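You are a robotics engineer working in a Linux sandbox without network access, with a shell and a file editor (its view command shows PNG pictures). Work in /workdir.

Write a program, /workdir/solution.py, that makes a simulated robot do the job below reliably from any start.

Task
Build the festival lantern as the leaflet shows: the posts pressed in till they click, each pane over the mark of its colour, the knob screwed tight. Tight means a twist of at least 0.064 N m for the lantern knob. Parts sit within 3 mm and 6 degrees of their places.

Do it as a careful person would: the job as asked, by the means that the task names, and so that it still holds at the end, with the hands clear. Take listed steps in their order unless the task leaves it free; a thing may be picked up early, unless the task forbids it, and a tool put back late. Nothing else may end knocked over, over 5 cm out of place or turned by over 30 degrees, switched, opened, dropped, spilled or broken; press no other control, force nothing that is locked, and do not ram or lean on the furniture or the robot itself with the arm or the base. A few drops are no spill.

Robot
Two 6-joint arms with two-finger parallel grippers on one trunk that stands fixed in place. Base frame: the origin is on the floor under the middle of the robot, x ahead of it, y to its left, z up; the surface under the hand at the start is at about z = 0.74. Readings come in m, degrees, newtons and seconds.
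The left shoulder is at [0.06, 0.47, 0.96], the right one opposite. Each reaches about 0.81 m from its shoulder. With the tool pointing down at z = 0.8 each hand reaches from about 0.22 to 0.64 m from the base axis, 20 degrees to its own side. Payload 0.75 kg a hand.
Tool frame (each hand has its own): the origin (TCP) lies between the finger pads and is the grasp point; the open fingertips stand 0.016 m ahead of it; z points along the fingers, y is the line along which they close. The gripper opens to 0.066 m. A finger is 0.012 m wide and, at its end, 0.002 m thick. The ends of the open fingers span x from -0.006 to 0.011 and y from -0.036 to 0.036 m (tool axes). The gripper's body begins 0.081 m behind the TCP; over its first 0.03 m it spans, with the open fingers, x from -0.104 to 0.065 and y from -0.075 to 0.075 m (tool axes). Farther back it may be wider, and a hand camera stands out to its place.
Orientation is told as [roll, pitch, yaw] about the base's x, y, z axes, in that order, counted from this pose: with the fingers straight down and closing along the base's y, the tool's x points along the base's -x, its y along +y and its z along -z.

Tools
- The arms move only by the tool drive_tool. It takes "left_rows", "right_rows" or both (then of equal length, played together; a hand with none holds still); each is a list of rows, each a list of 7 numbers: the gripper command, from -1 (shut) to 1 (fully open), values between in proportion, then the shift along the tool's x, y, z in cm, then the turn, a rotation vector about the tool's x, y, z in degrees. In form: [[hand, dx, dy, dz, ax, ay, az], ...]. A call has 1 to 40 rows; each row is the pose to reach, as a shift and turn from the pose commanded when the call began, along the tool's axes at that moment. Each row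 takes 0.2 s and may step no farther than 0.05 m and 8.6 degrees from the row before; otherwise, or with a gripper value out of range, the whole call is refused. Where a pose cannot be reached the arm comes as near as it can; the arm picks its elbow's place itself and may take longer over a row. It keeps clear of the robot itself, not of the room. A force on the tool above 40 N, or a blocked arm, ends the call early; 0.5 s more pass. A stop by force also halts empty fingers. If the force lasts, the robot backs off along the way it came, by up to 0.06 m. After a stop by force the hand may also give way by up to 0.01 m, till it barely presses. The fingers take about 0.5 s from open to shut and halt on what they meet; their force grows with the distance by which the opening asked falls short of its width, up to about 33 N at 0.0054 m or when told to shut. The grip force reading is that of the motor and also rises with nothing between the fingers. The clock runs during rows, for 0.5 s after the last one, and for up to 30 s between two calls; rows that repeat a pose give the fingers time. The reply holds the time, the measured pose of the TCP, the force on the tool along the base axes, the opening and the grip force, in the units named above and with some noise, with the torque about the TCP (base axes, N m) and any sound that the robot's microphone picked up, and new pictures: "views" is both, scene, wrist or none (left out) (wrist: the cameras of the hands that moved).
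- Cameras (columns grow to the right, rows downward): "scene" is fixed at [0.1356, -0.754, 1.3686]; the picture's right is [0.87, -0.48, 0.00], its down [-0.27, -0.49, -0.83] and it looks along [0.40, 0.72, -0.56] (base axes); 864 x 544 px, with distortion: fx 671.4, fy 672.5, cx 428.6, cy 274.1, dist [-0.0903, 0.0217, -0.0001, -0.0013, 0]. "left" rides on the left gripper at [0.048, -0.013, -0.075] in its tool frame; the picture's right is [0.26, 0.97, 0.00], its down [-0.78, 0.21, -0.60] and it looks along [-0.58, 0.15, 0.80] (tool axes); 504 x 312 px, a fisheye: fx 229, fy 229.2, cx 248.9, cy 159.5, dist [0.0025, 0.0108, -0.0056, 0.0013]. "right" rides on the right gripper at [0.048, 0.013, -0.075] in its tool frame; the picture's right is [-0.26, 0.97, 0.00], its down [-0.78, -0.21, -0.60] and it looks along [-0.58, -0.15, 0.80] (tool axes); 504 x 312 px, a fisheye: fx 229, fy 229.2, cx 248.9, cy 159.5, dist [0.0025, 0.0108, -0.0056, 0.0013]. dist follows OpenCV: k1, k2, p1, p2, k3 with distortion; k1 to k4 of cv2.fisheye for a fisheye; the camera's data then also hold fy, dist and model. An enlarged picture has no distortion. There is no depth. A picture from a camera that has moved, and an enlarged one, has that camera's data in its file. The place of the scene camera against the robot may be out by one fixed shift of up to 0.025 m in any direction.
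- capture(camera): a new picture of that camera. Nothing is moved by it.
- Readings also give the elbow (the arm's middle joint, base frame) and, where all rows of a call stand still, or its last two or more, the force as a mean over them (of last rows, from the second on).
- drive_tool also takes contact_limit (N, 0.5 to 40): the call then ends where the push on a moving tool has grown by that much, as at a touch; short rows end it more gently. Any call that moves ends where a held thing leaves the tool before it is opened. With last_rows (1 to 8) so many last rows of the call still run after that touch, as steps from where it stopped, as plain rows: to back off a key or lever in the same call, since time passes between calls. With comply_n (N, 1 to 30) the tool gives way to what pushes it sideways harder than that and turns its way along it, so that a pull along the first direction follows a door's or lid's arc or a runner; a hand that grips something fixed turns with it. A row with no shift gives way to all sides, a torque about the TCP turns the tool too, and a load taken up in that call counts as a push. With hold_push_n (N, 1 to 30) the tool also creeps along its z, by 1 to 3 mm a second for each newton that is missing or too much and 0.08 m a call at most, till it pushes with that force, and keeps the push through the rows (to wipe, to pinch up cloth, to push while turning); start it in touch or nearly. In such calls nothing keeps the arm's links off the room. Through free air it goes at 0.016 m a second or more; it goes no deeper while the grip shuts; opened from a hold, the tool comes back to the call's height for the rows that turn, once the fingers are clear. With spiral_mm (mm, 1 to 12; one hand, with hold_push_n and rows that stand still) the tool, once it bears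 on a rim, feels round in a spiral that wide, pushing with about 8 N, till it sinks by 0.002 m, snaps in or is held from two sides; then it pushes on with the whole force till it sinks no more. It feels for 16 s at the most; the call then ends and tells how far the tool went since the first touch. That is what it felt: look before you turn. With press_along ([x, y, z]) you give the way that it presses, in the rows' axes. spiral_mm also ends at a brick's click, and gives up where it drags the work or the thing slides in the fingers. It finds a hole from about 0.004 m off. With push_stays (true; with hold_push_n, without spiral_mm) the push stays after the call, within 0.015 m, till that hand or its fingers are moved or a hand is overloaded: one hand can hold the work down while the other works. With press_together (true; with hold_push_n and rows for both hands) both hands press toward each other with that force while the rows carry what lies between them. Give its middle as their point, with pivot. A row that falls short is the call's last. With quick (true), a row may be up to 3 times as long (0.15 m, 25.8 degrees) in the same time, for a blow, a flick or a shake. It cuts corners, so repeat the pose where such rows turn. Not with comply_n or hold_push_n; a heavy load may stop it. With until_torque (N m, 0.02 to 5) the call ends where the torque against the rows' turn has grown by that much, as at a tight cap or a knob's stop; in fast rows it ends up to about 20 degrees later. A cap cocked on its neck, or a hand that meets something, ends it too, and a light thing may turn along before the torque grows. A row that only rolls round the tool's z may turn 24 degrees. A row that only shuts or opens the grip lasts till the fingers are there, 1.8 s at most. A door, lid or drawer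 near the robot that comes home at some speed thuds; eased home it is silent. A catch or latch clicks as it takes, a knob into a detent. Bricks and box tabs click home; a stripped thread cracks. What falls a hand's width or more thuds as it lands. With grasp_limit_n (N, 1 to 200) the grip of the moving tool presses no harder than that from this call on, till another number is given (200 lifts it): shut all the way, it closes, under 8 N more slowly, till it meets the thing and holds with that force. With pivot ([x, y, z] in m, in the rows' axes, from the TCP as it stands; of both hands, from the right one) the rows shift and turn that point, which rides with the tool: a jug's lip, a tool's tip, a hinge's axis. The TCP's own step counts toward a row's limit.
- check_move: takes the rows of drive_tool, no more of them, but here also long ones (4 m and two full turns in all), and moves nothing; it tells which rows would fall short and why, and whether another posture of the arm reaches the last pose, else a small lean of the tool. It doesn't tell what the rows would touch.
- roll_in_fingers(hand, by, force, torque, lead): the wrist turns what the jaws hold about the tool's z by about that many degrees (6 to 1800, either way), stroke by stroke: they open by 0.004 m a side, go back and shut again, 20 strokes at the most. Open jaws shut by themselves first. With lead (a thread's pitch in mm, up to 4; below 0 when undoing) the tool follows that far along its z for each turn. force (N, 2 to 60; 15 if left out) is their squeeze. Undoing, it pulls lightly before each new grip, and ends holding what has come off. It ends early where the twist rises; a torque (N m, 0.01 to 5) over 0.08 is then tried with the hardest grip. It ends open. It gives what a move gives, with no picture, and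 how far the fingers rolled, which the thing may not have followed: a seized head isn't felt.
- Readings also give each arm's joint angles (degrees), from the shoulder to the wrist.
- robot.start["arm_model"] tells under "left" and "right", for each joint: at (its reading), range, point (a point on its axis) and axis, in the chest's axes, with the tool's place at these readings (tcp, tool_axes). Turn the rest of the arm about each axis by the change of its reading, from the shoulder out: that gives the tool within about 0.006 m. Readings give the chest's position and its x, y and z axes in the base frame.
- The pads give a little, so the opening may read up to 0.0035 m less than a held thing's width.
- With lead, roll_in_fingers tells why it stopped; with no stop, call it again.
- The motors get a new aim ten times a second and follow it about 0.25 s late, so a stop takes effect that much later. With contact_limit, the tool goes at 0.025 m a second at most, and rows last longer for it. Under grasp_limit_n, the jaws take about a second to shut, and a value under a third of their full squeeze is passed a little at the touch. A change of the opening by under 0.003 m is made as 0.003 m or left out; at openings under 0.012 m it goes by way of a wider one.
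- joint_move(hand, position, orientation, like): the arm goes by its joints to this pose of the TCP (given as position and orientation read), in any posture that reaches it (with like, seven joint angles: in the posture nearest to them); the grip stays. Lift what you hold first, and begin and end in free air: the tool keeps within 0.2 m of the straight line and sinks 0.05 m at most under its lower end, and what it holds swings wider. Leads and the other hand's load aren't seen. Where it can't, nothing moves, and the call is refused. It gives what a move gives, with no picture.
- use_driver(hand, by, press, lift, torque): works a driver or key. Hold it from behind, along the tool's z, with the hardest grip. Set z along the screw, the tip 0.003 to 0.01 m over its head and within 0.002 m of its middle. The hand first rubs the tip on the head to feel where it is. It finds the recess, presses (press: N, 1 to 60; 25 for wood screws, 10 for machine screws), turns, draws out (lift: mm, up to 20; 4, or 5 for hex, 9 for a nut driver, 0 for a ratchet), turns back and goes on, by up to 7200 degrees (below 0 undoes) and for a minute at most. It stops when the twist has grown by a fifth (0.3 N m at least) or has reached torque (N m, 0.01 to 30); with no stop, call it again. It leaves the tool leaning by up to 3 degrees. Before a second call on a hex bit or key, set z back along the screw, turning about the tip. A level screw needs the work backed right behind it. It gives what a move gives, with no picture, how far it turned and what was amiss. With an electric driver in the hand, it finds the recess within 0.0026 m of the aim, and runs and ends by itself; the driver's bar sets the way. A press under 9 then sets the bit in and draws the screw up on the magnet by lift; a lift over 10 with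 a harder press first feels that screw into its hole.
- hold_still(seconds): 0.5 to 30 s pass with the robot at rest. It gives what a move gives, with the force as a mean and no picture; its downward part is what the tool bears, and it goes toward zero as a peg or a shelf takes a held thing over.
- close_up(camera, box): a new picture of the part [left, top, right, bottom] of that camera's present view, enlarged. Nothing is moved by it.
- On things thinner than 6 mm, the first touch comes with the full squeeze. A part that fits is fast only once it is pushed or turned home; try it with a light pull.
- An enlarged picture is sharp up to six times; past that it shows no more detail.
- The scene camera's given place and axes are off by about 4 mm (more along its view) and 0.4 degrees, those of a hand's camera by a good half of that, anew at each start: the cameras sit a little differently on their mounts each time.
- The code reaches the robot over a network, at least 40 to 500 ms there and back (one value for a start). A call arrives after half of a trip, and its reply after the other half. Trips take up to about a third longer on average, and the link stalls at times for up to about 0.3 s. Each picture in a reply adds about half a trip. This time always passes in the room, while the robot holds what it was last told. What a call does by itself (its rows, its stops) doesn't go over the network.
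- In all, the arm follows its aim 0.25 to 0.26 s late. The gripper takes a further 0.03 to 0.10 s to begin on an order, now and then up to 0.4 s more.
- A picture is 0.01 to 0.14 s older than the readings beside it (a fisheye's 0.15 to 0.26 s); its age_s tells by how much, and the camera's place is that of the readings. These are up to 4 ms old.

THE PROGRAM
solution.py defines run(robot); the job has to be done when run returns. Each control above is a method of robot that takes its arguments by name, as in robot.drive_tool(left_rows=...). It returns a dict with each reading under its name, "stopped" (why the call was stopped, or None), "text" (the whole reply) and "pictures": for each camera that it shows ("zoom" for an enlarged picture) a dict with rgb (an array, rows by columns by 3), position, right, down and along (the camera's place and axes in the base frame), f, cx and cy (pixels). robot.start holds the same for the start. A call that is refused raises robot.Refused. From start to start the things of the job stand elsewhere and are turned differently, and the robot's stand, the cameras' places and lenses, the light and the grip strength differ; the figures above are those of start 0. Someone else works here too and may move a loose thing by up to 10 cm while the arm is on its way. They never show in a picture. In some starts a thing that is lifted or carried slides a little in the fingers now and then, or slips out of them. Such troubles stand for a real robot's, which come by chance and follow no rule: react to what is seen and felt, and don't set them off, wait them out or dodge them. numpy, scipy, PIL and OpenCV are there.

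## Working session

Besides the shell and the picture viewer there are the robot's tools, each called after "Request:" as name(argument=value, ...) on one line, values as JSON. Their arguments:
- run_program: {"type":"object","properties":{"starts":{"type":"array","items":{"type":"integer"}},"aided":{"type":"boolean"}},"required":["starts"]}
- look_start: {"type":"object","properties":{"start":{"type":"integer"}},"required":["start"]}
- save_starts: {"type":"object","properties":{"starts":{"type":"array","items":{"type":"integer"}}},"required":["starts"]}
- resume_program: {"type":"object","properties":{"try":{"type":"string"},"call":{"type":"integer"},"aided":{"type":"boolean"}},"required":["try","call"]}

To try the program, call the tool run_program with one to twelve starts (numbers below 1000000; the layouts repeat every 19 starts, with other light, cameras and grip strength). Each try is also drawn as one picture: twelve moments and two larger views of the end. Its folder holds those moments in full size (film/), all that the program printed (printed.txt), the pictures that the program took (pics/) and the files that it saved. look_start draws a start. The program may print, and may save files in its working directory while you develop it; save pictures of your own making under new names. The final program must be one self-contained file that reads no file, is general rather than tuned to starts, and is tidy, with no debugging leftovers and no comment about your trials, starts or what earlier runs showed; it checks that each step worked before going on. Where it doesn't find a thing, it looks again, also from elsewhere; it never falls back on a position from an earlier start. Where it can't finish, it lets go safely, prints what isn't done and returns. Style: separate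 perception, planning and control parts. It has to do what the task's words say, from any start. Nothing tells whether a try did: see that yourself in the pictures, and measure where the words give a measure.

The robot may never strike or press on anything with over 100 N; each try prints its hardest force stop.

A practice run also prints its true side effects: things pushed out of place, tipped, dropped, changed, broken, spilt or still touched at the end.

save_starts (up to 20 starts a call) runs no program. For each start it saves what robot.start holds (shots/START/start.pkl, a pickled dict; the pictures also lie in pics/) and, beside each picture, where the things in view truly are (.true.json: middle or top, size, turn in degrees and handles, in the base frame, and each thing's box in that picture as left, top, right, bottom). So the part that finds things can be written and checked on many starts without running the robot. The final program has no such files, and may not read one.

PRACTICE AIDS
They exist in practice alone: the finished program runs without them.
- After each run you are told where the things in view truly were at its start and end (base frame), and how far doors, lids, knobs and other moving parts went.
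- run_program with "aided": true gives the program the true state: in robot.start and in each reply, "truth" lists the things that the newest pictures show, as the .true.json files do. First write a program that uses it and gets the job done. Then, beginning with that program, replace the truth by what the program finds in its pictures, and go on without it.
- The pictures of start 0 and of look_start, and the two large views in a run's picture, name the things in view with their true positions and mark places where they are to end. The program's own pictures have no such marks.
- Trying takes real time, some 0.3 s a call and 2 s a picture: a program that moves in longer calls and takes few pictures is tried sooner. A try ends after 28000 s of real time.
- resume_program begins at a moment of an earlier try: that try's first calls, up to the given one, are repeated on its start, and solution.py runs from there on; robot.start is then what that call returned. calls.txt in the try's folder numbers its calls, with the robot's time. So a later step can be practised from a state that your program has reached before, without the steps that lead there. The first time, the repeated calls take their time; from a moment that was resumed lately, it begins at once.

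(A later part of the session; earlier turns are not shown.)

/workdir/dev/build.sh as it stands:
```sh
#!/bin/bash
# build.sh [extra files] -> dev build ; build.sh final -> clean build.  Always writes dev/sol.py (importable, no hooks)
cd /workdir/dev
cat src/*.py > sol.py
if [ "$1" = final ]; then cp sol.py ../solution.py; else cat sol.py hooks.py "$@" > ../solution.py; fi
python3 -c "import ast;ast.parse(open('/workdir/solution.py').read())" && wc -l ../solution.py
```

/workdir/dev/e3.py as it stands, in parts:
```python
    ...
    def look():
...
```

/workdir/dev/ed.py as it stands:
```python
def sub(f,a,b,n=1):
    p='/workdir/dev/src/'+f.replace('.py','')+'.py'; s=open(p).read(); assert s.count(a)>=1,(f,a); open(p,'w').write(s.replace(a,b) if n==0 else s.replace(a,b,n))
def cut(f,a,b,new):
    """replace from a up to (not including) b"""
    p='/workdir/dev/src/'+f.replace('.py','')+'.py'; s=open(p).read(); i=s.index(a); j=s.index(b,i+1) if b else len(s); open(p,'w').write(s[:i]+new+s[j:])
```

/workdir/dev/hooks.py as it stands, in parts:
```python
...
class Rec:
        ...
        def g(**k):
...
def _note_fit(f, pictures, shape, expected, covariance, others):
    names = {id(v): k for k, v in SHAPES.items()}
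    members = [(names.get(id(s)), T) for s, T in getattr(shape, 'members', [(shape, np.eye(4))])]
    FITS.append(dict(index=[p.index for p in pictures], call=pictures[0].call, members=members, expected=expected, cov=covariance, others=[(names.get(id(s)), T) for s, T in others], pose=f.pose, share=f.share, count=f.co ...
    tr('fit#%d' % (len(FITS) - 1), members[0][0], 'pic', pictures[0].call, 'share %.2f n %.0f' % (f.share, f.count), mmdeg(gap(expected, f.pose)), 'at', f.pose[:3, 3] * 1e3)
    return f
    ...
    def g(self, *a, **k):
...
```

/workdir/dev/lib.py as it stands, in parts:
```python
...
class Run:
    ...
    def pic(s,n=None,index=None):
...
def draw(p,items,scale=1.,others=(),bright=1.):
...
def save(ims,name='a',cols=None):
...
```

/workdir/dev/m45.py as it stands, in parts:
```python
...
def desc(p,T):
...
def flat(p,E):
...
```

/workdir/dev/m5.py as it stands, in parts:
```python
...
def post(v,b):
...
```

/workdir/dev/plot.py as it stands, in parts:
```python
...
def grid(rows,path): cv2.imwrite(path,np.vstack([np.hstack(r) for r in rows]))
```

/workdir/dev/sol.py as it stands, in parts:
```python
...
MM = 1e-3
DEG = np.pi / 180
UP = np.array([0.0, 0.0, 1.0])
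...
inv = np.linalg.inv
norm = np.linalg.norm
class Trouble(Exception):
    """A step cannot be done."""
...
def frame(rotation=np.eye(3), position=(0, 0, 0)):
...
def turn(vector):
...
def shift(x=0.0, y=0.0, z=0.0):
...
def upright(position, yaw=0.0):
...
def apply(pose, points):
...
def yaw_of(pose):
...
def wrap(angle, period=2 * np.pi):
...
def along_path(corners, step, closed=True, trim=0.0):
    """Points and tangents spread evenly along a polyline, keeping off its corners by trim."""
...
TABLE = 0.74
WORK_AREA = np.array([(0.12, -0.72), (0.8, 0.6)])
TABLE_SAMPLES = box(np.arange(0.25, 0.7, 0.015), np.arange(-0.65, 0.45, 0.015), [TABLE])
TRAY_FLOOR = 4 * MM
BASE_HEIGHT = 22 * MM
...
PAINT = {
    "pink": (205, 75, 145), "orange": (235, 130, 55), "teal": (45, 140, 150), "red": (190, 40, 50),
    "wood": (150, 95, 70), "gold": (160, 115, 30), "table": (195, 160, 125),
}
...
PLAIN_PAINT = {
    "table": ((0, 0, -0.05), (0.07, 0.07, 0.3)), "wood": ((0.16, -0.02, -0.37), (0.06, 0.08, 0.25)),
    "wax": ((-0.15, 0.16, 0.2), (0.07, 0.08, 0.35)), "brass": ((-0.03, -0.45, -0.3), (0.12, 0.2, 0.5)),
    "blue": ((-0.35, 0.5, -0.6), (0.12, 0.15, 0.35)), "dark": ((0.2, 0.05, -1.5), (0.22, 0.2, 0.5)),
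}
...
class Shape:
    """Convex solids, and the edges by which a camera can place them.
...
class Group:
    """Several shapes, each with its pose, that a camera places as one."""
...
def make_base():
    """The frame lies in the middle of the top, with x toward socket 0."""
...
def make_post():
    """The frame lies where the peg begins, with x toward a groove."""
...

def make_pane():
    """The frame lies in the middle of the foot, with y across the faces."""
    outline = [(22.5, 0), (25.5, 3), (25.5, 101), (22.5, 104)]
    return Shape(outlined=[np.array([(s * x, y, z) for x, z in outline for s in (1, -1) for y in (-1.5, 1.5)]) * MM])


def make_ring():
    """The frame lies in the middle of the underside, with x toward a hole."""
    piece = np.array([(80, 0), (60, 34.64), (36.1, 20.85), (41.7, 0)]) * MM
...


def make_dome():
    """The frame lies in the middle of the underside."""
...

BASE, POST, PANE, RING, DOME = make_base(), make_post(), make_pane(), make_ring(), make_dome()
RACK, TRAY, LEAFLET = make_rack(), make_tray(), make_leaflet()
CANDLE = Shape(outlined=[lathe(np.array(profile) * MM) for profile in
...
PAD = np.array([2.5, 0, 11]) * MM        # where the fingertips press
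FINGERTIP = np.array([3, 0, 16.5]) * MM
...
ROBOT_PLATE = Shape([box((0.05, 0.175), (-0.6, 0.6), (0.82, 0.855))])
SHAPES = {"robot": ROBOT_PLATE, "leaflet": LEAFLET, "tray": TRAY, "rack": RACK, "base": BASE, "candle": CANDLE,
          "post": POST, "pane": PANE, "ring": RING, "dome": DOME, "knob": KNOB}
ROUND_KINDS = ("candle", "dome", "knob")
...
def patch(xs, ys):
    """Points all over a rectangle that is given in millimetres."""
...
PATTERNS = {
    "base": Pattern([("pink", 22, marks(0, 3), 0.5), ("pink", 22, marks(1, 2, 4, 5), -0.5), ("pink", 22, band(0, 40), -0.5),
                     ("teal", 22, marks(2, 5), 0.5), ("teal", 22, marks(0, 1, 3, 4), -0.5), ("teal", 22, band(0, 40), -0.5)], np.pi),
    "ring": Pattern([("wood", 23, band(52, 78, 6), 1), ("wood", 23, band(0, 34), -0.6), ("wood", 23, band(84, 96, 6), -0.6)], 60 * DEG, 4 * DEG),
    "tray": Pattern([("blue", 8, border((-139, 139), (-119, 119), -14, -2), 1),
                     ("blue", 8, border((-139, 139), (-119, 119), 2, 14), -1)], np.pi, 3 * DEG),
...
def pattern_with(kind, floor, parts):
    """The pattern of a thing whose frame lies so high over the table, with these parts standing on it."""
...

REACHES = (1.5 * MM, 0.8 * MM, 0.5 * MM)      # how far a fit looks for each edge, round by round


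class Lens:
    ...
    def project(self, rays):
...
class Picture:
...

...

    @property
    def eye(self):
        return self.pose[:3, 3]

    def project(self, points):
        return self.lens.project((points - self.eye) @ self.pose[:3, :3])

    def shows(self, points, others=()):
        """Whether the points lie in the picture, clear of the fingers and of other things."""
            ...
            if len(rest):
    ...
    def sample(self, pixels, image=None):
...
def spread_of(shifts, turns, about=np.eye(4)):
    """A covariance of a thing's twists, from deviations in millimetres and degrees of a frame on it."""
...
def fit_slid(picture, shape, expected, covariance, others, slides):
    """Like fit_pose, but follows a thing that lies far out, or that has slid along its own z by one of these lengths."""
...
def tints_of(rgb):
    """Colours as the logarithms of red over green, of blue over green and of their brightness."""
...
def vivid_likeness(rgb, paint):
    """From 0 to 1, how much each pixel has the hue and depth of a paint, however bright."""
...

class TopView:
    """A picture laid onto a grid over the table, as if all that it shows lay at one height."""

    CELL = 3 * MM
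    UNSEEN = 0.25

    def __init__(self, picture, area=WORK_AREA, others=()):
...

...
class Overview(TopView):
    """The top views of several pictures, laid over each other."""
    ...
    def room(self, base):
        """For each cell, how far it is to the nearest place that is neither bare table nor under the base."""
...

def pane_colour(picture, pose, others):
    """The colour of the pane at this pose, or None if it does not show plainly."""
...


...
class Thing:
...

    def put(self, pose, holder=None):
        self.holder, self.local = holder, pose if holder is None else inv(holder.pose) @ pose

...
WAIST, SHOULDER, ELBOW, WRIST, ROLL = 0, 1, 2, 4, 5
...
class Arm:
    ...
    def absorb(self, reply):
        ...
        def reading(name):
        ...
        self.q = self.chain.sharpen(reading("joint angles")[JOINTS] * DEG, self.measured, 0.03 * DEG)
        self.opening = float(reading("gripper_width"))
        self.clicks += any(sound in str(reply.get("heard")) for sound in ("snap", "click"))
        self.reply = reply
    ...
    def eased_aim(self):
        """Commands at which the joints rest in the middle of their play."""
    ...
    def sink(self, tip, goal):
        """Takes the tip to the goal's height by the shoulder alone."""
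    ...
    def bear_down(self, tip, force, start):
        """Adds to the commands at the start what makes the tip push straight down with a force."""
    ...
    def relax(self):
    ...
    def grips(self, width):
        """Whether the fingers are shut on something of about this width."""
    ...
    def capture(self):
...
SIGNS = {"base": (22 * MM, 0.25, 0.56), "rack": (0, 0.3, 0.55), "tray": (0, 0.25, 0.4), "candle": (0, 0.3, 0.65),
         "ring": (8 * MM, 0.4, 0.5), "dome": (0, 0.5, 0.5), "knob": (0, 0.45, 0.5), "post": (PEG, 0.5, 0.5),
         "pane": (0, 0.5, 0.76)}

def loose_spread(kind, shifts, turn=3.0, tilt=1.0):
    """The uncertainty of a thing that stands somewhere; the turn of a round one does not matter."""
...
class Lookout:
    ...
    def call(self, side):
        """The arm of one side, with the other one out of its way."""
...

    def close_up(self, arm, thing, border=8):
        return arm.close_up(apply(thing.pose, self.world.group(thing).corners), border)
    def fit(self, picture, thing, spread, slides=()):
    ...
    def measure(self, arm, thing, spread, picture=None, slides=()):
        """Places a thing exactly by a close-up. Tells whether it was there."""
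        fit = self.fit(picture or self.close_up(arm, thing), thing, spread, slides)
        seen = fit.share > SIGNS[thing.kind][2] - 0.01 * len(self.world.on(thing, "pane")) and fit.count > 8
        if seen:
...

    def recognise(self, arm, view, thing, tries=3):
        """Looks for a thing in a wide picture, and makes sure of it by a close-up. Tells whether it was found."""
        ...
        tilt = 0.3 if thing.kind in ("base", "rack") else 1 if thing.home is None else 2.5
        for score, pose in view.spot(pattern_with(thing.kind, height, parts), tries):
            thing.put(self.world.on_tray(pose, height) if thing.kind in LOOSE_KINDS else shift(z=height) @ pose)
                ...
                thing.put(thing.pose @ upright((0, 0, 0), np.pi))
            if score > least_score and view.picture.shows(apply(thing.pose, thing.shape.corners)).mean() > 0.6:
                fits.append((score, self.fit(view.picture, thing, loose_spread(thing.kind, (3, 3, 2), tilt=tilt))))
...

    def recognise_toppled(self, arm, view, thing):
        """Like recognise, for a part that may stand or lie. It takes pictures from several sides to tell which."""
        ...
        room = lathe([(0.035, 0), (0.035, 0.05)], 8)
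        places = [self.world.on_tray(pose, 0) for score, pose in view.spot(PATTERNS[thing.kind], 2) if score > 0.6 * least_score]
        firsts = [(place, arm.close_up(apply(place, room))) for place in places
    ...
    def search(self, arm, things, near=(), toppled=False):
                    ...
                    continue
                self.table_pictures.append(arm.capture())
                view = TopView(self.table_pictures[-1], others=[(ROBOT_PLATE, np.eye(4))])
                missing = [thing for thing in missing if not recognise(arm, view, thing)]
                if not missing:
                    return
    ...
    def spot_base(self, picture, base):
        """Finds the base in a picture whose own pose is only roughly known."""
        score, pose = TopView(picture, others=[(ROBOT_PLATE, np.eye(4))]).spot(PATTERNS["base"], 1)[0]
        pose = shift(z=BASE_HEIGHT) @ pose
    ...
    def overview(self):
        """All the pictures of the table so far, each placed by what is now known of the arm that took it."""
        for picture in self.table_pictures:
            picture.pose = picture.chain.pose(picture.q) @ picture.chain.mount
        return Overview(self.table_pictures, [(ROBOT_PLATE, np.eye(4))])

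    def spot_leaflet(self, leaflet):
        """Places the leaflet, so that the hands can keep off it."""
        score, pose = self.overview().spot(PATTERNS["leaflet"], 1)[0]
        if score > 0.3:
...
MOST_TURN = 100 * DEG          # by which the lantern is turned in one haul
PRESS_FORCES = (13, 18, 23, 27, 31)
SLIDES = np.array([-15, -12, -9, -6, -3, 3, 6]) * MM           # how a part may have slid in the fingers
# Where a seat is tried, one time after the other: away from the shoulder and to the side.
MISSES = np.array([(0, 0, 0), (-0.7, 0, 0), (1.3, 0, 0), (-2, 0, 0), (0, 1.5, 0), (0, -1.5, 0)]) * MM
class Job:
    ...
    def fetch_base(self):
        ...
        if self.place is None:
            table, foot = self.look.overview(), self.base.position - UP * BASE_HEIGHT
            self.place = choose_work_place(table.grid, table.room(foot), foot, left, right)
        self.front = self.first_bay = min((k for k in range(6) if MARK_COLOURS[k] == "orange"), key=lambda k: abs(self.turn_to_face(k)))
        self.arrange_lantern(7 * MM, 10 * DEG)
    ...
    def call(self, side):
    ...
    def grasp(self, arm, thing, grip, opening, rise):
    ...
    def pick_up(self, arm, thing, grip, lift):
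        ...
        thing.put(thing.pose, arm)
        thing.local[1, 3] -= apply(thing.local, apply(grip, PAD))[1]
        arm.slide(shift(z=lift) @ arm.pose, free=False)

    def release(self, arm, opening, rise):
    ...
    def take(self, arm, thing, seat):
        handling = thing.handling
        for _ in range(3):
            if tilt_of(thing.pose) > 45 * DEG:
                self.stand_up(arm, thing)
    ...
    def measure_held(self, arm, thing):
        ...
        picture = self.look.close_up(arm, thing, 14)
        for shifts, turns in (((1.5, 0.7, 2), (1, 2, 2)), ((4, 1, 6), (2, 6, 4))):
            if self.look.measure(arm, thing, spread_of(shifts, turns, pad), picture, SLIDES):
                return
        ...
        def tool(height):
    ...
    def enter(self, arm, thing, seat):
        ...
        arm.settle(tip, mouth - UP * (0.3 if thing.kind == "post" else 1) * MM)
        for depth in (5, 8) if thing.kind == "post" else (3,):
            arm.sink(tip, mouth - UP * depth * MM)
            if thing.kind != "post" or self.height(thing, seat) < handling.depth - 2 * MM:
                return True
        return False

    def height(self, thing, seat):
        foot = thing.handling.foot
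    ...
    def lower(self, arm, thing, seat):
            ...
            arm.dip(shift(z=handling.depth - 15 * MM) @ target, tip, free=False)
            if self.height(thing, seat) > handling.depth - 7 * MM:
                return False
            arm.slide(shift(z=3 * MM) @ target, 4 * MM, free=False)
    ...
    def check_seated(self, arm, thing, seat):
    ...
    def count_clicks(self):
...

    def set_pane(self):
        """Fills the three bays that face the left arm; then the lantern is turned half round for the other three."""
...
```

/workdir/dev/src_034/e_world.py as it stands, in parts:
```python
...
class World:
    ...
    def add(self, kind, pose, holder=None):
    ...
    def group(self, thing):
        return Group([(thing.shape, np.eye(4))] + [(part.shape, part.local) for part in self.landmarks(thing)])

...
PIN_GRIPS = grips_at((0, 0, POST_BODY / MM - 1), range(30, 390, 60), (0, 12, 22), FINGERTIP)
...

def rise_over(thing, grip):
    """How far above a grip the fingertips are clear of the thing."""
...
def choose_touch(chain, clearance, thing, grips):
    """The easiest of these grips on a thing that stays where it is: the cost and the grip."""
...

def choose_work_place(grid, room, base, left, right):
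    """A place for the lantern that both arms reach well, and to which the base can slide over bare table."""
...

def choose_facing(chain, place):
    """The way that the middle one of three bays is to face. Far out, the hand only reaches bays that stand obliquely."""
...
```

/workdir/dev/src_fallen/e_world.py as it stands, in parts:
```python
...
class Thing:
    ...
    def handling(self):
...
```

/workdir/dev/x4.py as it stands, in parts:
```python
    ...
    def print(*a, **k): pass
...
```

```bash
cd /workdir/dev && python3 - <<'E'
from ed import *
cut('c_vision','class TopView:','def pane_colour','''def likeness(picture, paint):
    """How much each pixel looks like a paint, or like one of several. Plain paints are compared with the table."""
    if isinstance(paint, tuple):
        return np.max([likeness(picture, one) for one in paint], axis=0)
    if paint not in PLAIN_PAINT:
        return vivid_likeness(picture.smooth, paint).astype(np.float32)
    tints = tints_of(picture.smooth)
    table = picture.sample(picture.project(TABLE_SAMPLES), tints)[picture.shows(TABLE_SAMPLES), 0]
    warm = table[vivid_likeness(np.exp(np.c_[table[:, 0], 0 * table[:, 0], table[:, 1]] + 5), "table") > 0.5]
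    table = tints_of(PAINT["table"])
    if len(warm) > 20:
        table = np.median(warm[warm[:, 2] >= np.median(warm[:, 2]) - 0.15], axis=0)
    middle, spread = np.array(PLAIN_PAINT[paint])
    return np.exp(-0.5 * (((tints - table - middle) / spread) ** 2).sum(-1) ** 2 / 4).astype(np.float32)


def top_views(picture, layers):
    """For each pair of paint and height, how much the picture shows that paint so high over each cell of the grid."""
    images = {paint: likeness(picture, paint) for paint in {paint for paint, _ in layers}}
    views = np.full((len(layers), *GRID.shape[:2]), UNSEEN, np.float32)
    for height in {height for _, height in layers}:
        points = GRID + UP * height
        shown = picture.shows(points.reshape(-1, 3), [(ROBOT_PLATE, np.eye(4))]).reshape(GRID.shape[:2])
        pixels = picture.project(points)
        for view, layer in zip(views, layers):
            if layer[1] == height:
                view[shown] = picture.sample(pixels, images[layer[0]])[shown]
    return views


def mean_around(view, points):
    """For each cell the mean of a top view at these points around it."""
    index = np.rint(points[:, :2] / CELL).astype(int)
    half = np.abs(index).max()
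    kernel = np.zeros((2 * half + 1, 2 * half + 1), np.float32)
    np.add.at(kernel, tuple((index + half).T), 1 / len(points))
    return cv2.filter2D(view, -1, kernel, borderType=cv2.BORDER_REPLICATE)


def spot(pictures, pattern, count):
    """The likeliest places of a pattern in wide pictures: scores, and poses on the table."""
    views = sum(top_views(picture, [patch[:2] for patch in pattern.patches]) for picture in pictures) / len(pictures)
    best, yaws = np.full(GRID.shape[:2], -np.inf), np.zeros(GRID.shape[:2])
    for yaw in pattern.yaws:
        score = sum(weight * mean_around(view, points @ turn(UP * yaw).T)
                    for view, (_, _, points, weight) in zip(views, pattern.patches))
        best, yaws = np.maximum(best, score), np.where(score > best, yaw, yaws)
    found = []
    for _ in range(count):
        cell = np.unravel_index(best.argmax(), best.shape)
        found.append((best[cell], upright(GRID[cell], yaws[cell])))
        best[norm(GRID - GRID[cell], axis=2) < 0.02] = -np.inf
    return found


def free_room(pictures, base):
    """For each cell of the grid, how far it is to the nearest place that is neither bare table nor under the base."""
    bare = norm(GRID - base, axis=2) < 0.095
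    for picture in pictures:
        bare |= top_views(picture, [("table", 0)])[0] > 0.5
    bare = cv2.morphologyEx(bare.astype(np.uint8), cv2.MORPH_CLOSE, np.ones((4, 4), np.uint8))
    return cv2.distanceTransform(np.pad(bare, 1), cv2.DIST_L2, 5)[1:-1, 1:-1] * CELL


''')
sub('c_vision','''round by round
''','''round by round
UNSEEN = 0.25                                 # how much a place that is out of sight counts as having a paint
''')
sub('b_shapes','''WORK_AREA = np.array([(0.12, -0.72), (0.8, 0.6)])
''','''CELL = 3 * MM
GRID = np.dstack(np.meshgrid(np.arange(0.12, 0.8, CELL), np.arange(-0.72, 0.6, CELL), [TABLE], indexing="ij"))
''')
sub('g_look','def recognise(self, arm, view, thing, tries=3):','def recognise(self, arm, wide, thing):')
sub('g_look','view.spot(pattern_with(thing.kind, height, parts), tries)','spot([wide], pattern_with(thing.kind, height, parts), 3)')
sub('g_look','view.picture','wide',0)
sub('g_look','def recognise_toppled(self, arm, view, thing):','def recognise_toppled(self, arm, wide, thing):')
sub('g_look','view.spot(PATTERNS[thing.kind], 2)','spot([wide], PATTERNS[thing.kind], 2)')
sub('g_look','''                self.table_pictures.append(arm.capture())
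                view = TopView(self.table_pictures[-1], others=[(ROBOT_PLATE, np.eye(4))])
                missing = [thing for thing in missing if not recognise(arm, view, thing)]
''','''                wide = self.capture(arm)
                missing = [thing for thing in missing if not recognise(arm, wide, thing)]
''')
sub('g_look','TopView(picture, others=[(ROBOT_PLATE, np.eye(4))]).spot(PATTERNS["base"], 1)[0]','spot([picture], PATTERNS["base"], 1)[0]')
sub('g_look','''            self.table_pictures.append(arm.capture())
            before, spotted = base.pose, self.spot_base(self.table_pictures[-1], base)
''','''            before = base.pose
            spotted = self.spot_base(self.capture(arm), base)
''')
sub('g_look','''    def close_up(self, arm, thing, border=8):''','''    def capture(self, arm):
        """A wide picture of the table. The last ones are kept."""
        self.table_pictures = [*self.table_pictures[-24:], arm.capture()]
        return self.table_pictures[-1]

    def close_up(self, arm, thing, border=8):''')
sub('g_look','''"""All the pictures of the table so far, each''','''"""The wide pictures of the table, each''')
sub('g_look','return Overview(self.table_pictures, [(ROBOT_PLATE, np.eye(4))])','return self.table_pictures')
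sub('g_look','self.overview().spot(PATTERNS["leaflet"], 1)[0]','spot(self.overview(), PATTERNS["leaflet"], 1)[0]')
sub('h_job','''            table, foot = self.look.overview(), self.base.position - UP * BASE_HEIGHT
            self.place = choose_work_place(table.grid, table.room(foot), foot, left, right)
''','''            foot = self.base.position - UP * BASE_HEIGHT
            self.place = choose_work_place(free_room(self.look.overview(), foot), foot, left, right)
''')
s=open('src/e_world.py').read(); i=s.index('def choose_work_place'); j=s.index('def choose_facing')
s=s[:i]+s[i:j].replace('(grid, room','(room').replace('grid','GRID')+s[j:]; open('src/e_world.py','w').write(s)

# held pane
cut('b_shapes','def make_pane():','def make_ring','''def make_panes():
    """A pane by its outline, and by all the edges of its rim, which show from close by.

    The frame lies in the middle of the foot, with y across the faces.
    """
    outline = [(22.5, 0), (25.5, 3), (25.5, 101), (22.5, 104)]
    outline += [(-x, z) for x, z in reversed(outline)]
    faces = np.array([[(x, y, z) for x, z in outline] for y in (-1.5, 1.5)]) * MM
    lines = [along_path(face, 2 * MM) for face in faces]
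    lines += [along_path(pair, 0.25 * MM, closed=False, trim=0.4 * MM) for pair in zip(*faces)]
    return Shape(outlined=[np.vstack(faces)]), Shape([np.vstack(faces)], lines=lines)


''')
sub('b_shapes','''BASE, POST, PANE, RING, DOME = make_base(), make_post(), make_pane(), make_ring(), make_dome()
''','''BASE, POST, RING, DOME = make_base(), make_post(), make_ring(), make_dome()
PANE, HELD_PANE = make_panes()
''')
sub('e_world','''        return Group([(thing.shape, np.eye(4))] + [''','''        shape = HELD_PANE if thing.kind == "pane" and not isinstance(thing.holder, Thing) else thing.shape
        return Group([(shape, np.eye(4))] + [''')
sub('e_world','''def rise_over(thing, grip):''','''def pinched(thing, grip):
    """A part's pose in the tool's frame once the fingers have centred it. A pane also lies flat between them."""
    pose = shift(y=-apply(thing.local @ grip, PAD)[1]) @ thing.local
    flatten = turn(np.cross((pose @ grip)[:3, 1], (0, 1, 0))) if thing.kind == "pane" else np.eye(3)
    return frame(flatten, PAD - flatten @ PAD) @ pose


def rise_over(thing, grip):''')
sub('h_job','''        thing.local[1, 3] -= apply(thing.local, apply(grip, PAD))[1]
''','''        thing.local = pinched(thing, grip)
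''')
sub('h_job','''        for shifts, turns in (((1.5, 0.7, 2), (1, 2, 2)), ((4, 1, 6), (2, 6, 4))):
''','''        for shifts, turns in PANE_LEEWAYS if thing.kind == "pane" else LEEWAYS:
''')
sub('h_job','''# Where a seat is tried''','''# By how many millimetres and degrees a held part may be off, at the first look and at the next ones.
LEEWAYS = [((1.5, 0.7, 2), (1, 2, 2)), ((4, 1, 6), (2, 6, 4))]
PANE_LEEWAYS = [((x, 0.4, z), (0.3, swing, 0.5)) for x, z, swing in ((1.5, 2, 2), (4, 6, 6), (4, 6, 18))]
# Where a seat is tried''')
sub('f_arm','''        self.opening = float(reading("gripper_width"))
''','''        self.opening, self.thrust = float(reading("gripper_width")), reading("force")[2]
''')
cut('h_job','        for depth in (5, 8) if thing.kind == "post" else (3,):','    def height','''        for depth in (5, 8) if thing.kind == "post" else (3,):
            arm.sink(tip, mouth - UP * depth * MM)
            if self.height(thing, seat) < handling.depth + (-2 if thing.kind == "post" else 5) * MM:
                return True
        return False

''')
sub('h_job','''            if self.height(thing, seat) > handling.depth - 7 * MM:
''','''            if self.height(thing, seat) > handling.depth - 7 * MM or arm.thrust > 9:
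''')
# click
cut('h_job','        for _ in range(3):\n            if self.count_clicks() > self.clicks:','    def set_pane','''        home = self.count_clicks() > self.clicks
        for _ in range(3):
            if home:
                return
            options = [(*choose_touch(arm.chain, clearance, post, PIN_GRIPS), arm.side) for arm in self.arms.values()]
            _, grip, side = min(options, key=lambda option: option[0] + (option[2] != self.side))
            if grip is None:
                raise Trouble("the post is out of reach")
            arm = self.call(side)
            self.grasp(arm, post, grip, opening, rise_over(post, grip))
            home = arm.grips(8 * MM) and self.press_home(arm, post, seat)
            self.release(arm, 30 * MM, rise_over(post, grip) + 0.01)
            self.check_seated(arm, post, seat)
        if not home:
            raise Trouble("the post does not click")

    def press_home(self, arm, post, seat):
        """Presses ever harder till the post clicks. Its peg has play, so the wrist turns back any twist on the way.

        Tells whether the click was heard or, after the hardest push, the post is seen to have sunk home.
        """
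        start = arm.eased_aim()
        for force in PRESS_FORCES:
            twisted = wrap(yaw_of(post.local) - yaw_of(seat))
            if abs(twisted) > 1.2 * DEG:
                start[ROLL] += twisted * arm.roll_sense
            arm.bear_down(FINGERTIP, force, start)
            if self.count_clicks() > self.clicks:
                break
            if not self.look.measure(arm, post, loose_spread("post", 1.5, 2.5)):
                post.local = seat
        arm.relax()
        return self.count_clicks() > self.clicks or seat[2, 3] - post.local[2, 3] > CLICK_TRAVEL / 2

''')
sub('h_job','''PRESS_FORCES = (13, 18, 23, 27, 31)
''','''PRESS_FORCES = (13, 18, 23, 27, 31)
CLICK_TRAVEL = 1 * MM          # by which a post sinks as it clicks
''')
E
sed -i "s/names = {id(v): k for k, v in SHAPES.items()}/names = {id(v): k for k, v in SHAPES.items()}; names[id(HELD_PANE)] = 'pane'/" hooks.py
./build.sh; cat > m51.py <<'E'
from lib import *
import resource
mem=lambda: resource.getrusage(resource.RUSAGE_SELF).ru_maxrss//1024
print('import',mem())
r=Run(sys.argv[1],recal=True); P=[r.pic(index=i) for i,m in enumerate(r.meta) if m['call']<60 and 'file' in m and 'zoom' not in m['file']]
print(len(P),'loaded',mem(),GRID.shape); t=time.time()
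s,T=spot(P,PATTERNS['leaflet'],1)[0]; print(s,T[:3,3],yaw_of(T)/DEG,mem(),time.time()-t); t=time.time()
print(free_room(P,np.array([.35,0,.74])).sum(),mem(),time.time()-t)
E
python3 m51.py 034_start169
```

```text
2507 ../solution.py
import 102
13 loaded 158 (227, 440, 3)
0.5950747728347778 [ 0.52 -0.01  0.74] -5.999999999999997 236 13.644916772842407
2032.9199 236 0.9859387874603271
```

```bash
cd /workdir/dev && cat > m52.py <<'E'
from m45 import *
r=Run('034_start172'); ims=[]; L=None
for n in (122,124,125,127,133,137):
    f=r.fits[n]; p=r.pic(index=f['index'][0]); others=[(SHAPES[k],T) for k,T in f['others'] if k]
    if L is None: L=inv(p.tool)@flat(p,f['expected'])
    E=p.tool@L; pad=inv(L)@shift(*PAD)
    for s,t in PANE_LEEWAYS:
        t0=time.time(); g=fit_slid(p,HELD_PANE,E,spread_of(s,t,pad),others,SLIDES); print(n,desc(p,g.pose),round(g.share,2),round(g.count),round(time.time()-t0,1))
        if g.share>.76: L=inv(p.tool)@g.pose; break
    ims.append(draw(p,[(HELD_PANE,g.pose)],.9,others))
save(ims,cols=3)
E
python3 m52.py
```

```text
122 [  1.33  -0.29 101.62   2.31   0.25   9.63   0.02] 0.89 77 0.1
124 [  2.87  -0.12 106.24   3.32  -0.22  14.24   0.2 ] 0.76 67 0.2
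125 [ -1.36   0.31 106.2    4.37   0.03  14.38   0.35] 0.61 37 0.2
125 [ -0.29   0.09 100.8    0.44  -0.11   8.81   0.21] 0.6 43 0.1
125 [ -1.22   0.07 103.6    9.32  -0.08  12.21   0.21] 0.59 36 0.1
127 [  1.39   0.84 106.3    4.43   0.2   14.35   0.1 ] 0.56 47 0.2
127 [-13.47  -0.72 115.15   4.18  -0.61  24.86   0.36] 0.6 44 0.2
127 [-10.84   0.65 102.12   3.46   0.06  11.24   0.24] 0.66 47 0.1
133 [  6.15   0.13 106.12   3.06  -0.2   14.17   0.06] 0.35 32 0.1
133 [-26.06  -0.29 113.05  -1.51  -0.64  24.39  -0.11] 0.51 27 0.2
133 [-36.36  -0.59 107.16  -2.04  -0.73  21.79  -0.11] 0.57 27 0.2
137 [  1.98  -0.62 107.62   3.87  -0.69  15.64   0.01] 0.39 34 0.1
137 [ 15.29  -0.21 112.14   4.87  -0.36  20.73   0.2 ] 0.42 34 0.1
137 [ 38.52  -0.14 104.87   5.92  -0.24  18.84   0.25] 0.43 33 0.1
```

View /workdir/tmp/a.png

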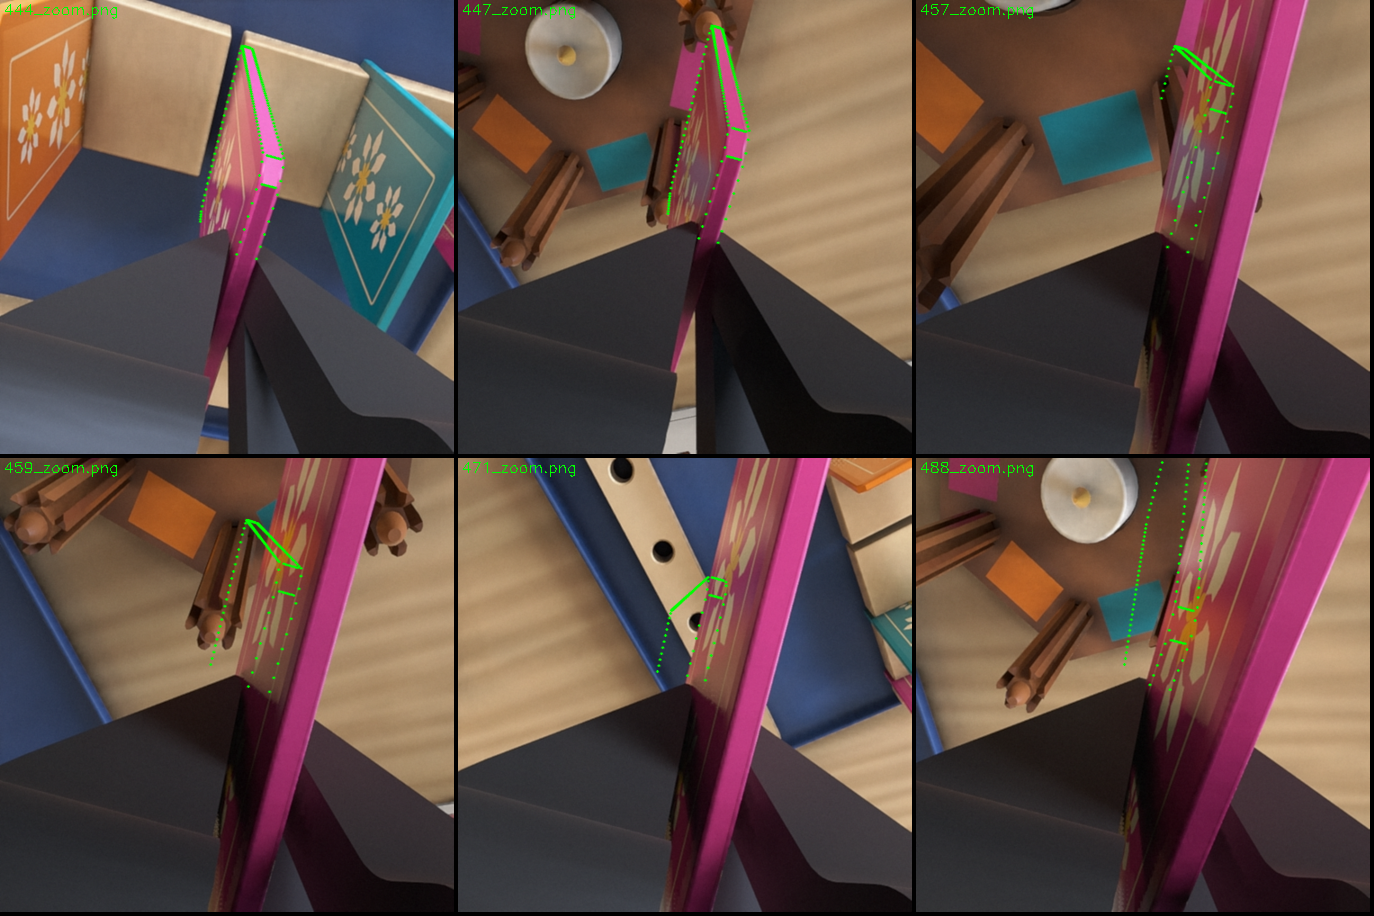

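```bash
cd /workdir/dev && python3 - <<'E'
from ed import *
sub('b_shapes','''"post": POST, "pane": PANE, "ring": RING''','''"post": POST, "pane": PANE, "held pane": HELD_PANE, "ring": RING''')
sub('e_world','''        shape = HELD_PANE if thing.kind == "pane" and not isinstance(thing.holder, Thing) else thing.shape
        return Group([(shape, np.eye(4))] + [''','''        return Group([(SHAPES[thing.guise], np.eye(4))] + [''')
sub('e_world','''    def put(self, pose, holder=None):''','''    @property
    def guise(self):
        """The name of the shape by which a camera places the thing."""
        return "held pane" if self.kind == "pane" and not isinstance(self.holder, Thing) else self.kind

    def put(self, pose, holder=None):''')
sub('g_look','''"pane": (0, 0.5, 0.76)}''','''"pane": (0, 0.5, 0.76), "held pane": (0, 0.5, 0.71)}''')
sub('g_look','seen = fit.share > SIGNS[thing.kind][2]','seen = fit.share > SIGNS[thing.guise][2]')
cut('h_job','PANE_LEEWAYS = ','# Where a seat is tried','PANE_LEEWAYS = [((1.5, 0.4, 2), (0.3, 2, 0.5)), ((4, 0.4, 6), (0.3, 6, 0.5))]\n')
sub('h_job','at the first look and at the next ones','at the first look and at the second')
E
sed -i "s/; names\[id(HELD_PANE)\] = 'pane'//" hooks.py; ./build.sh
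```

```text
2511 ../solution.py
```

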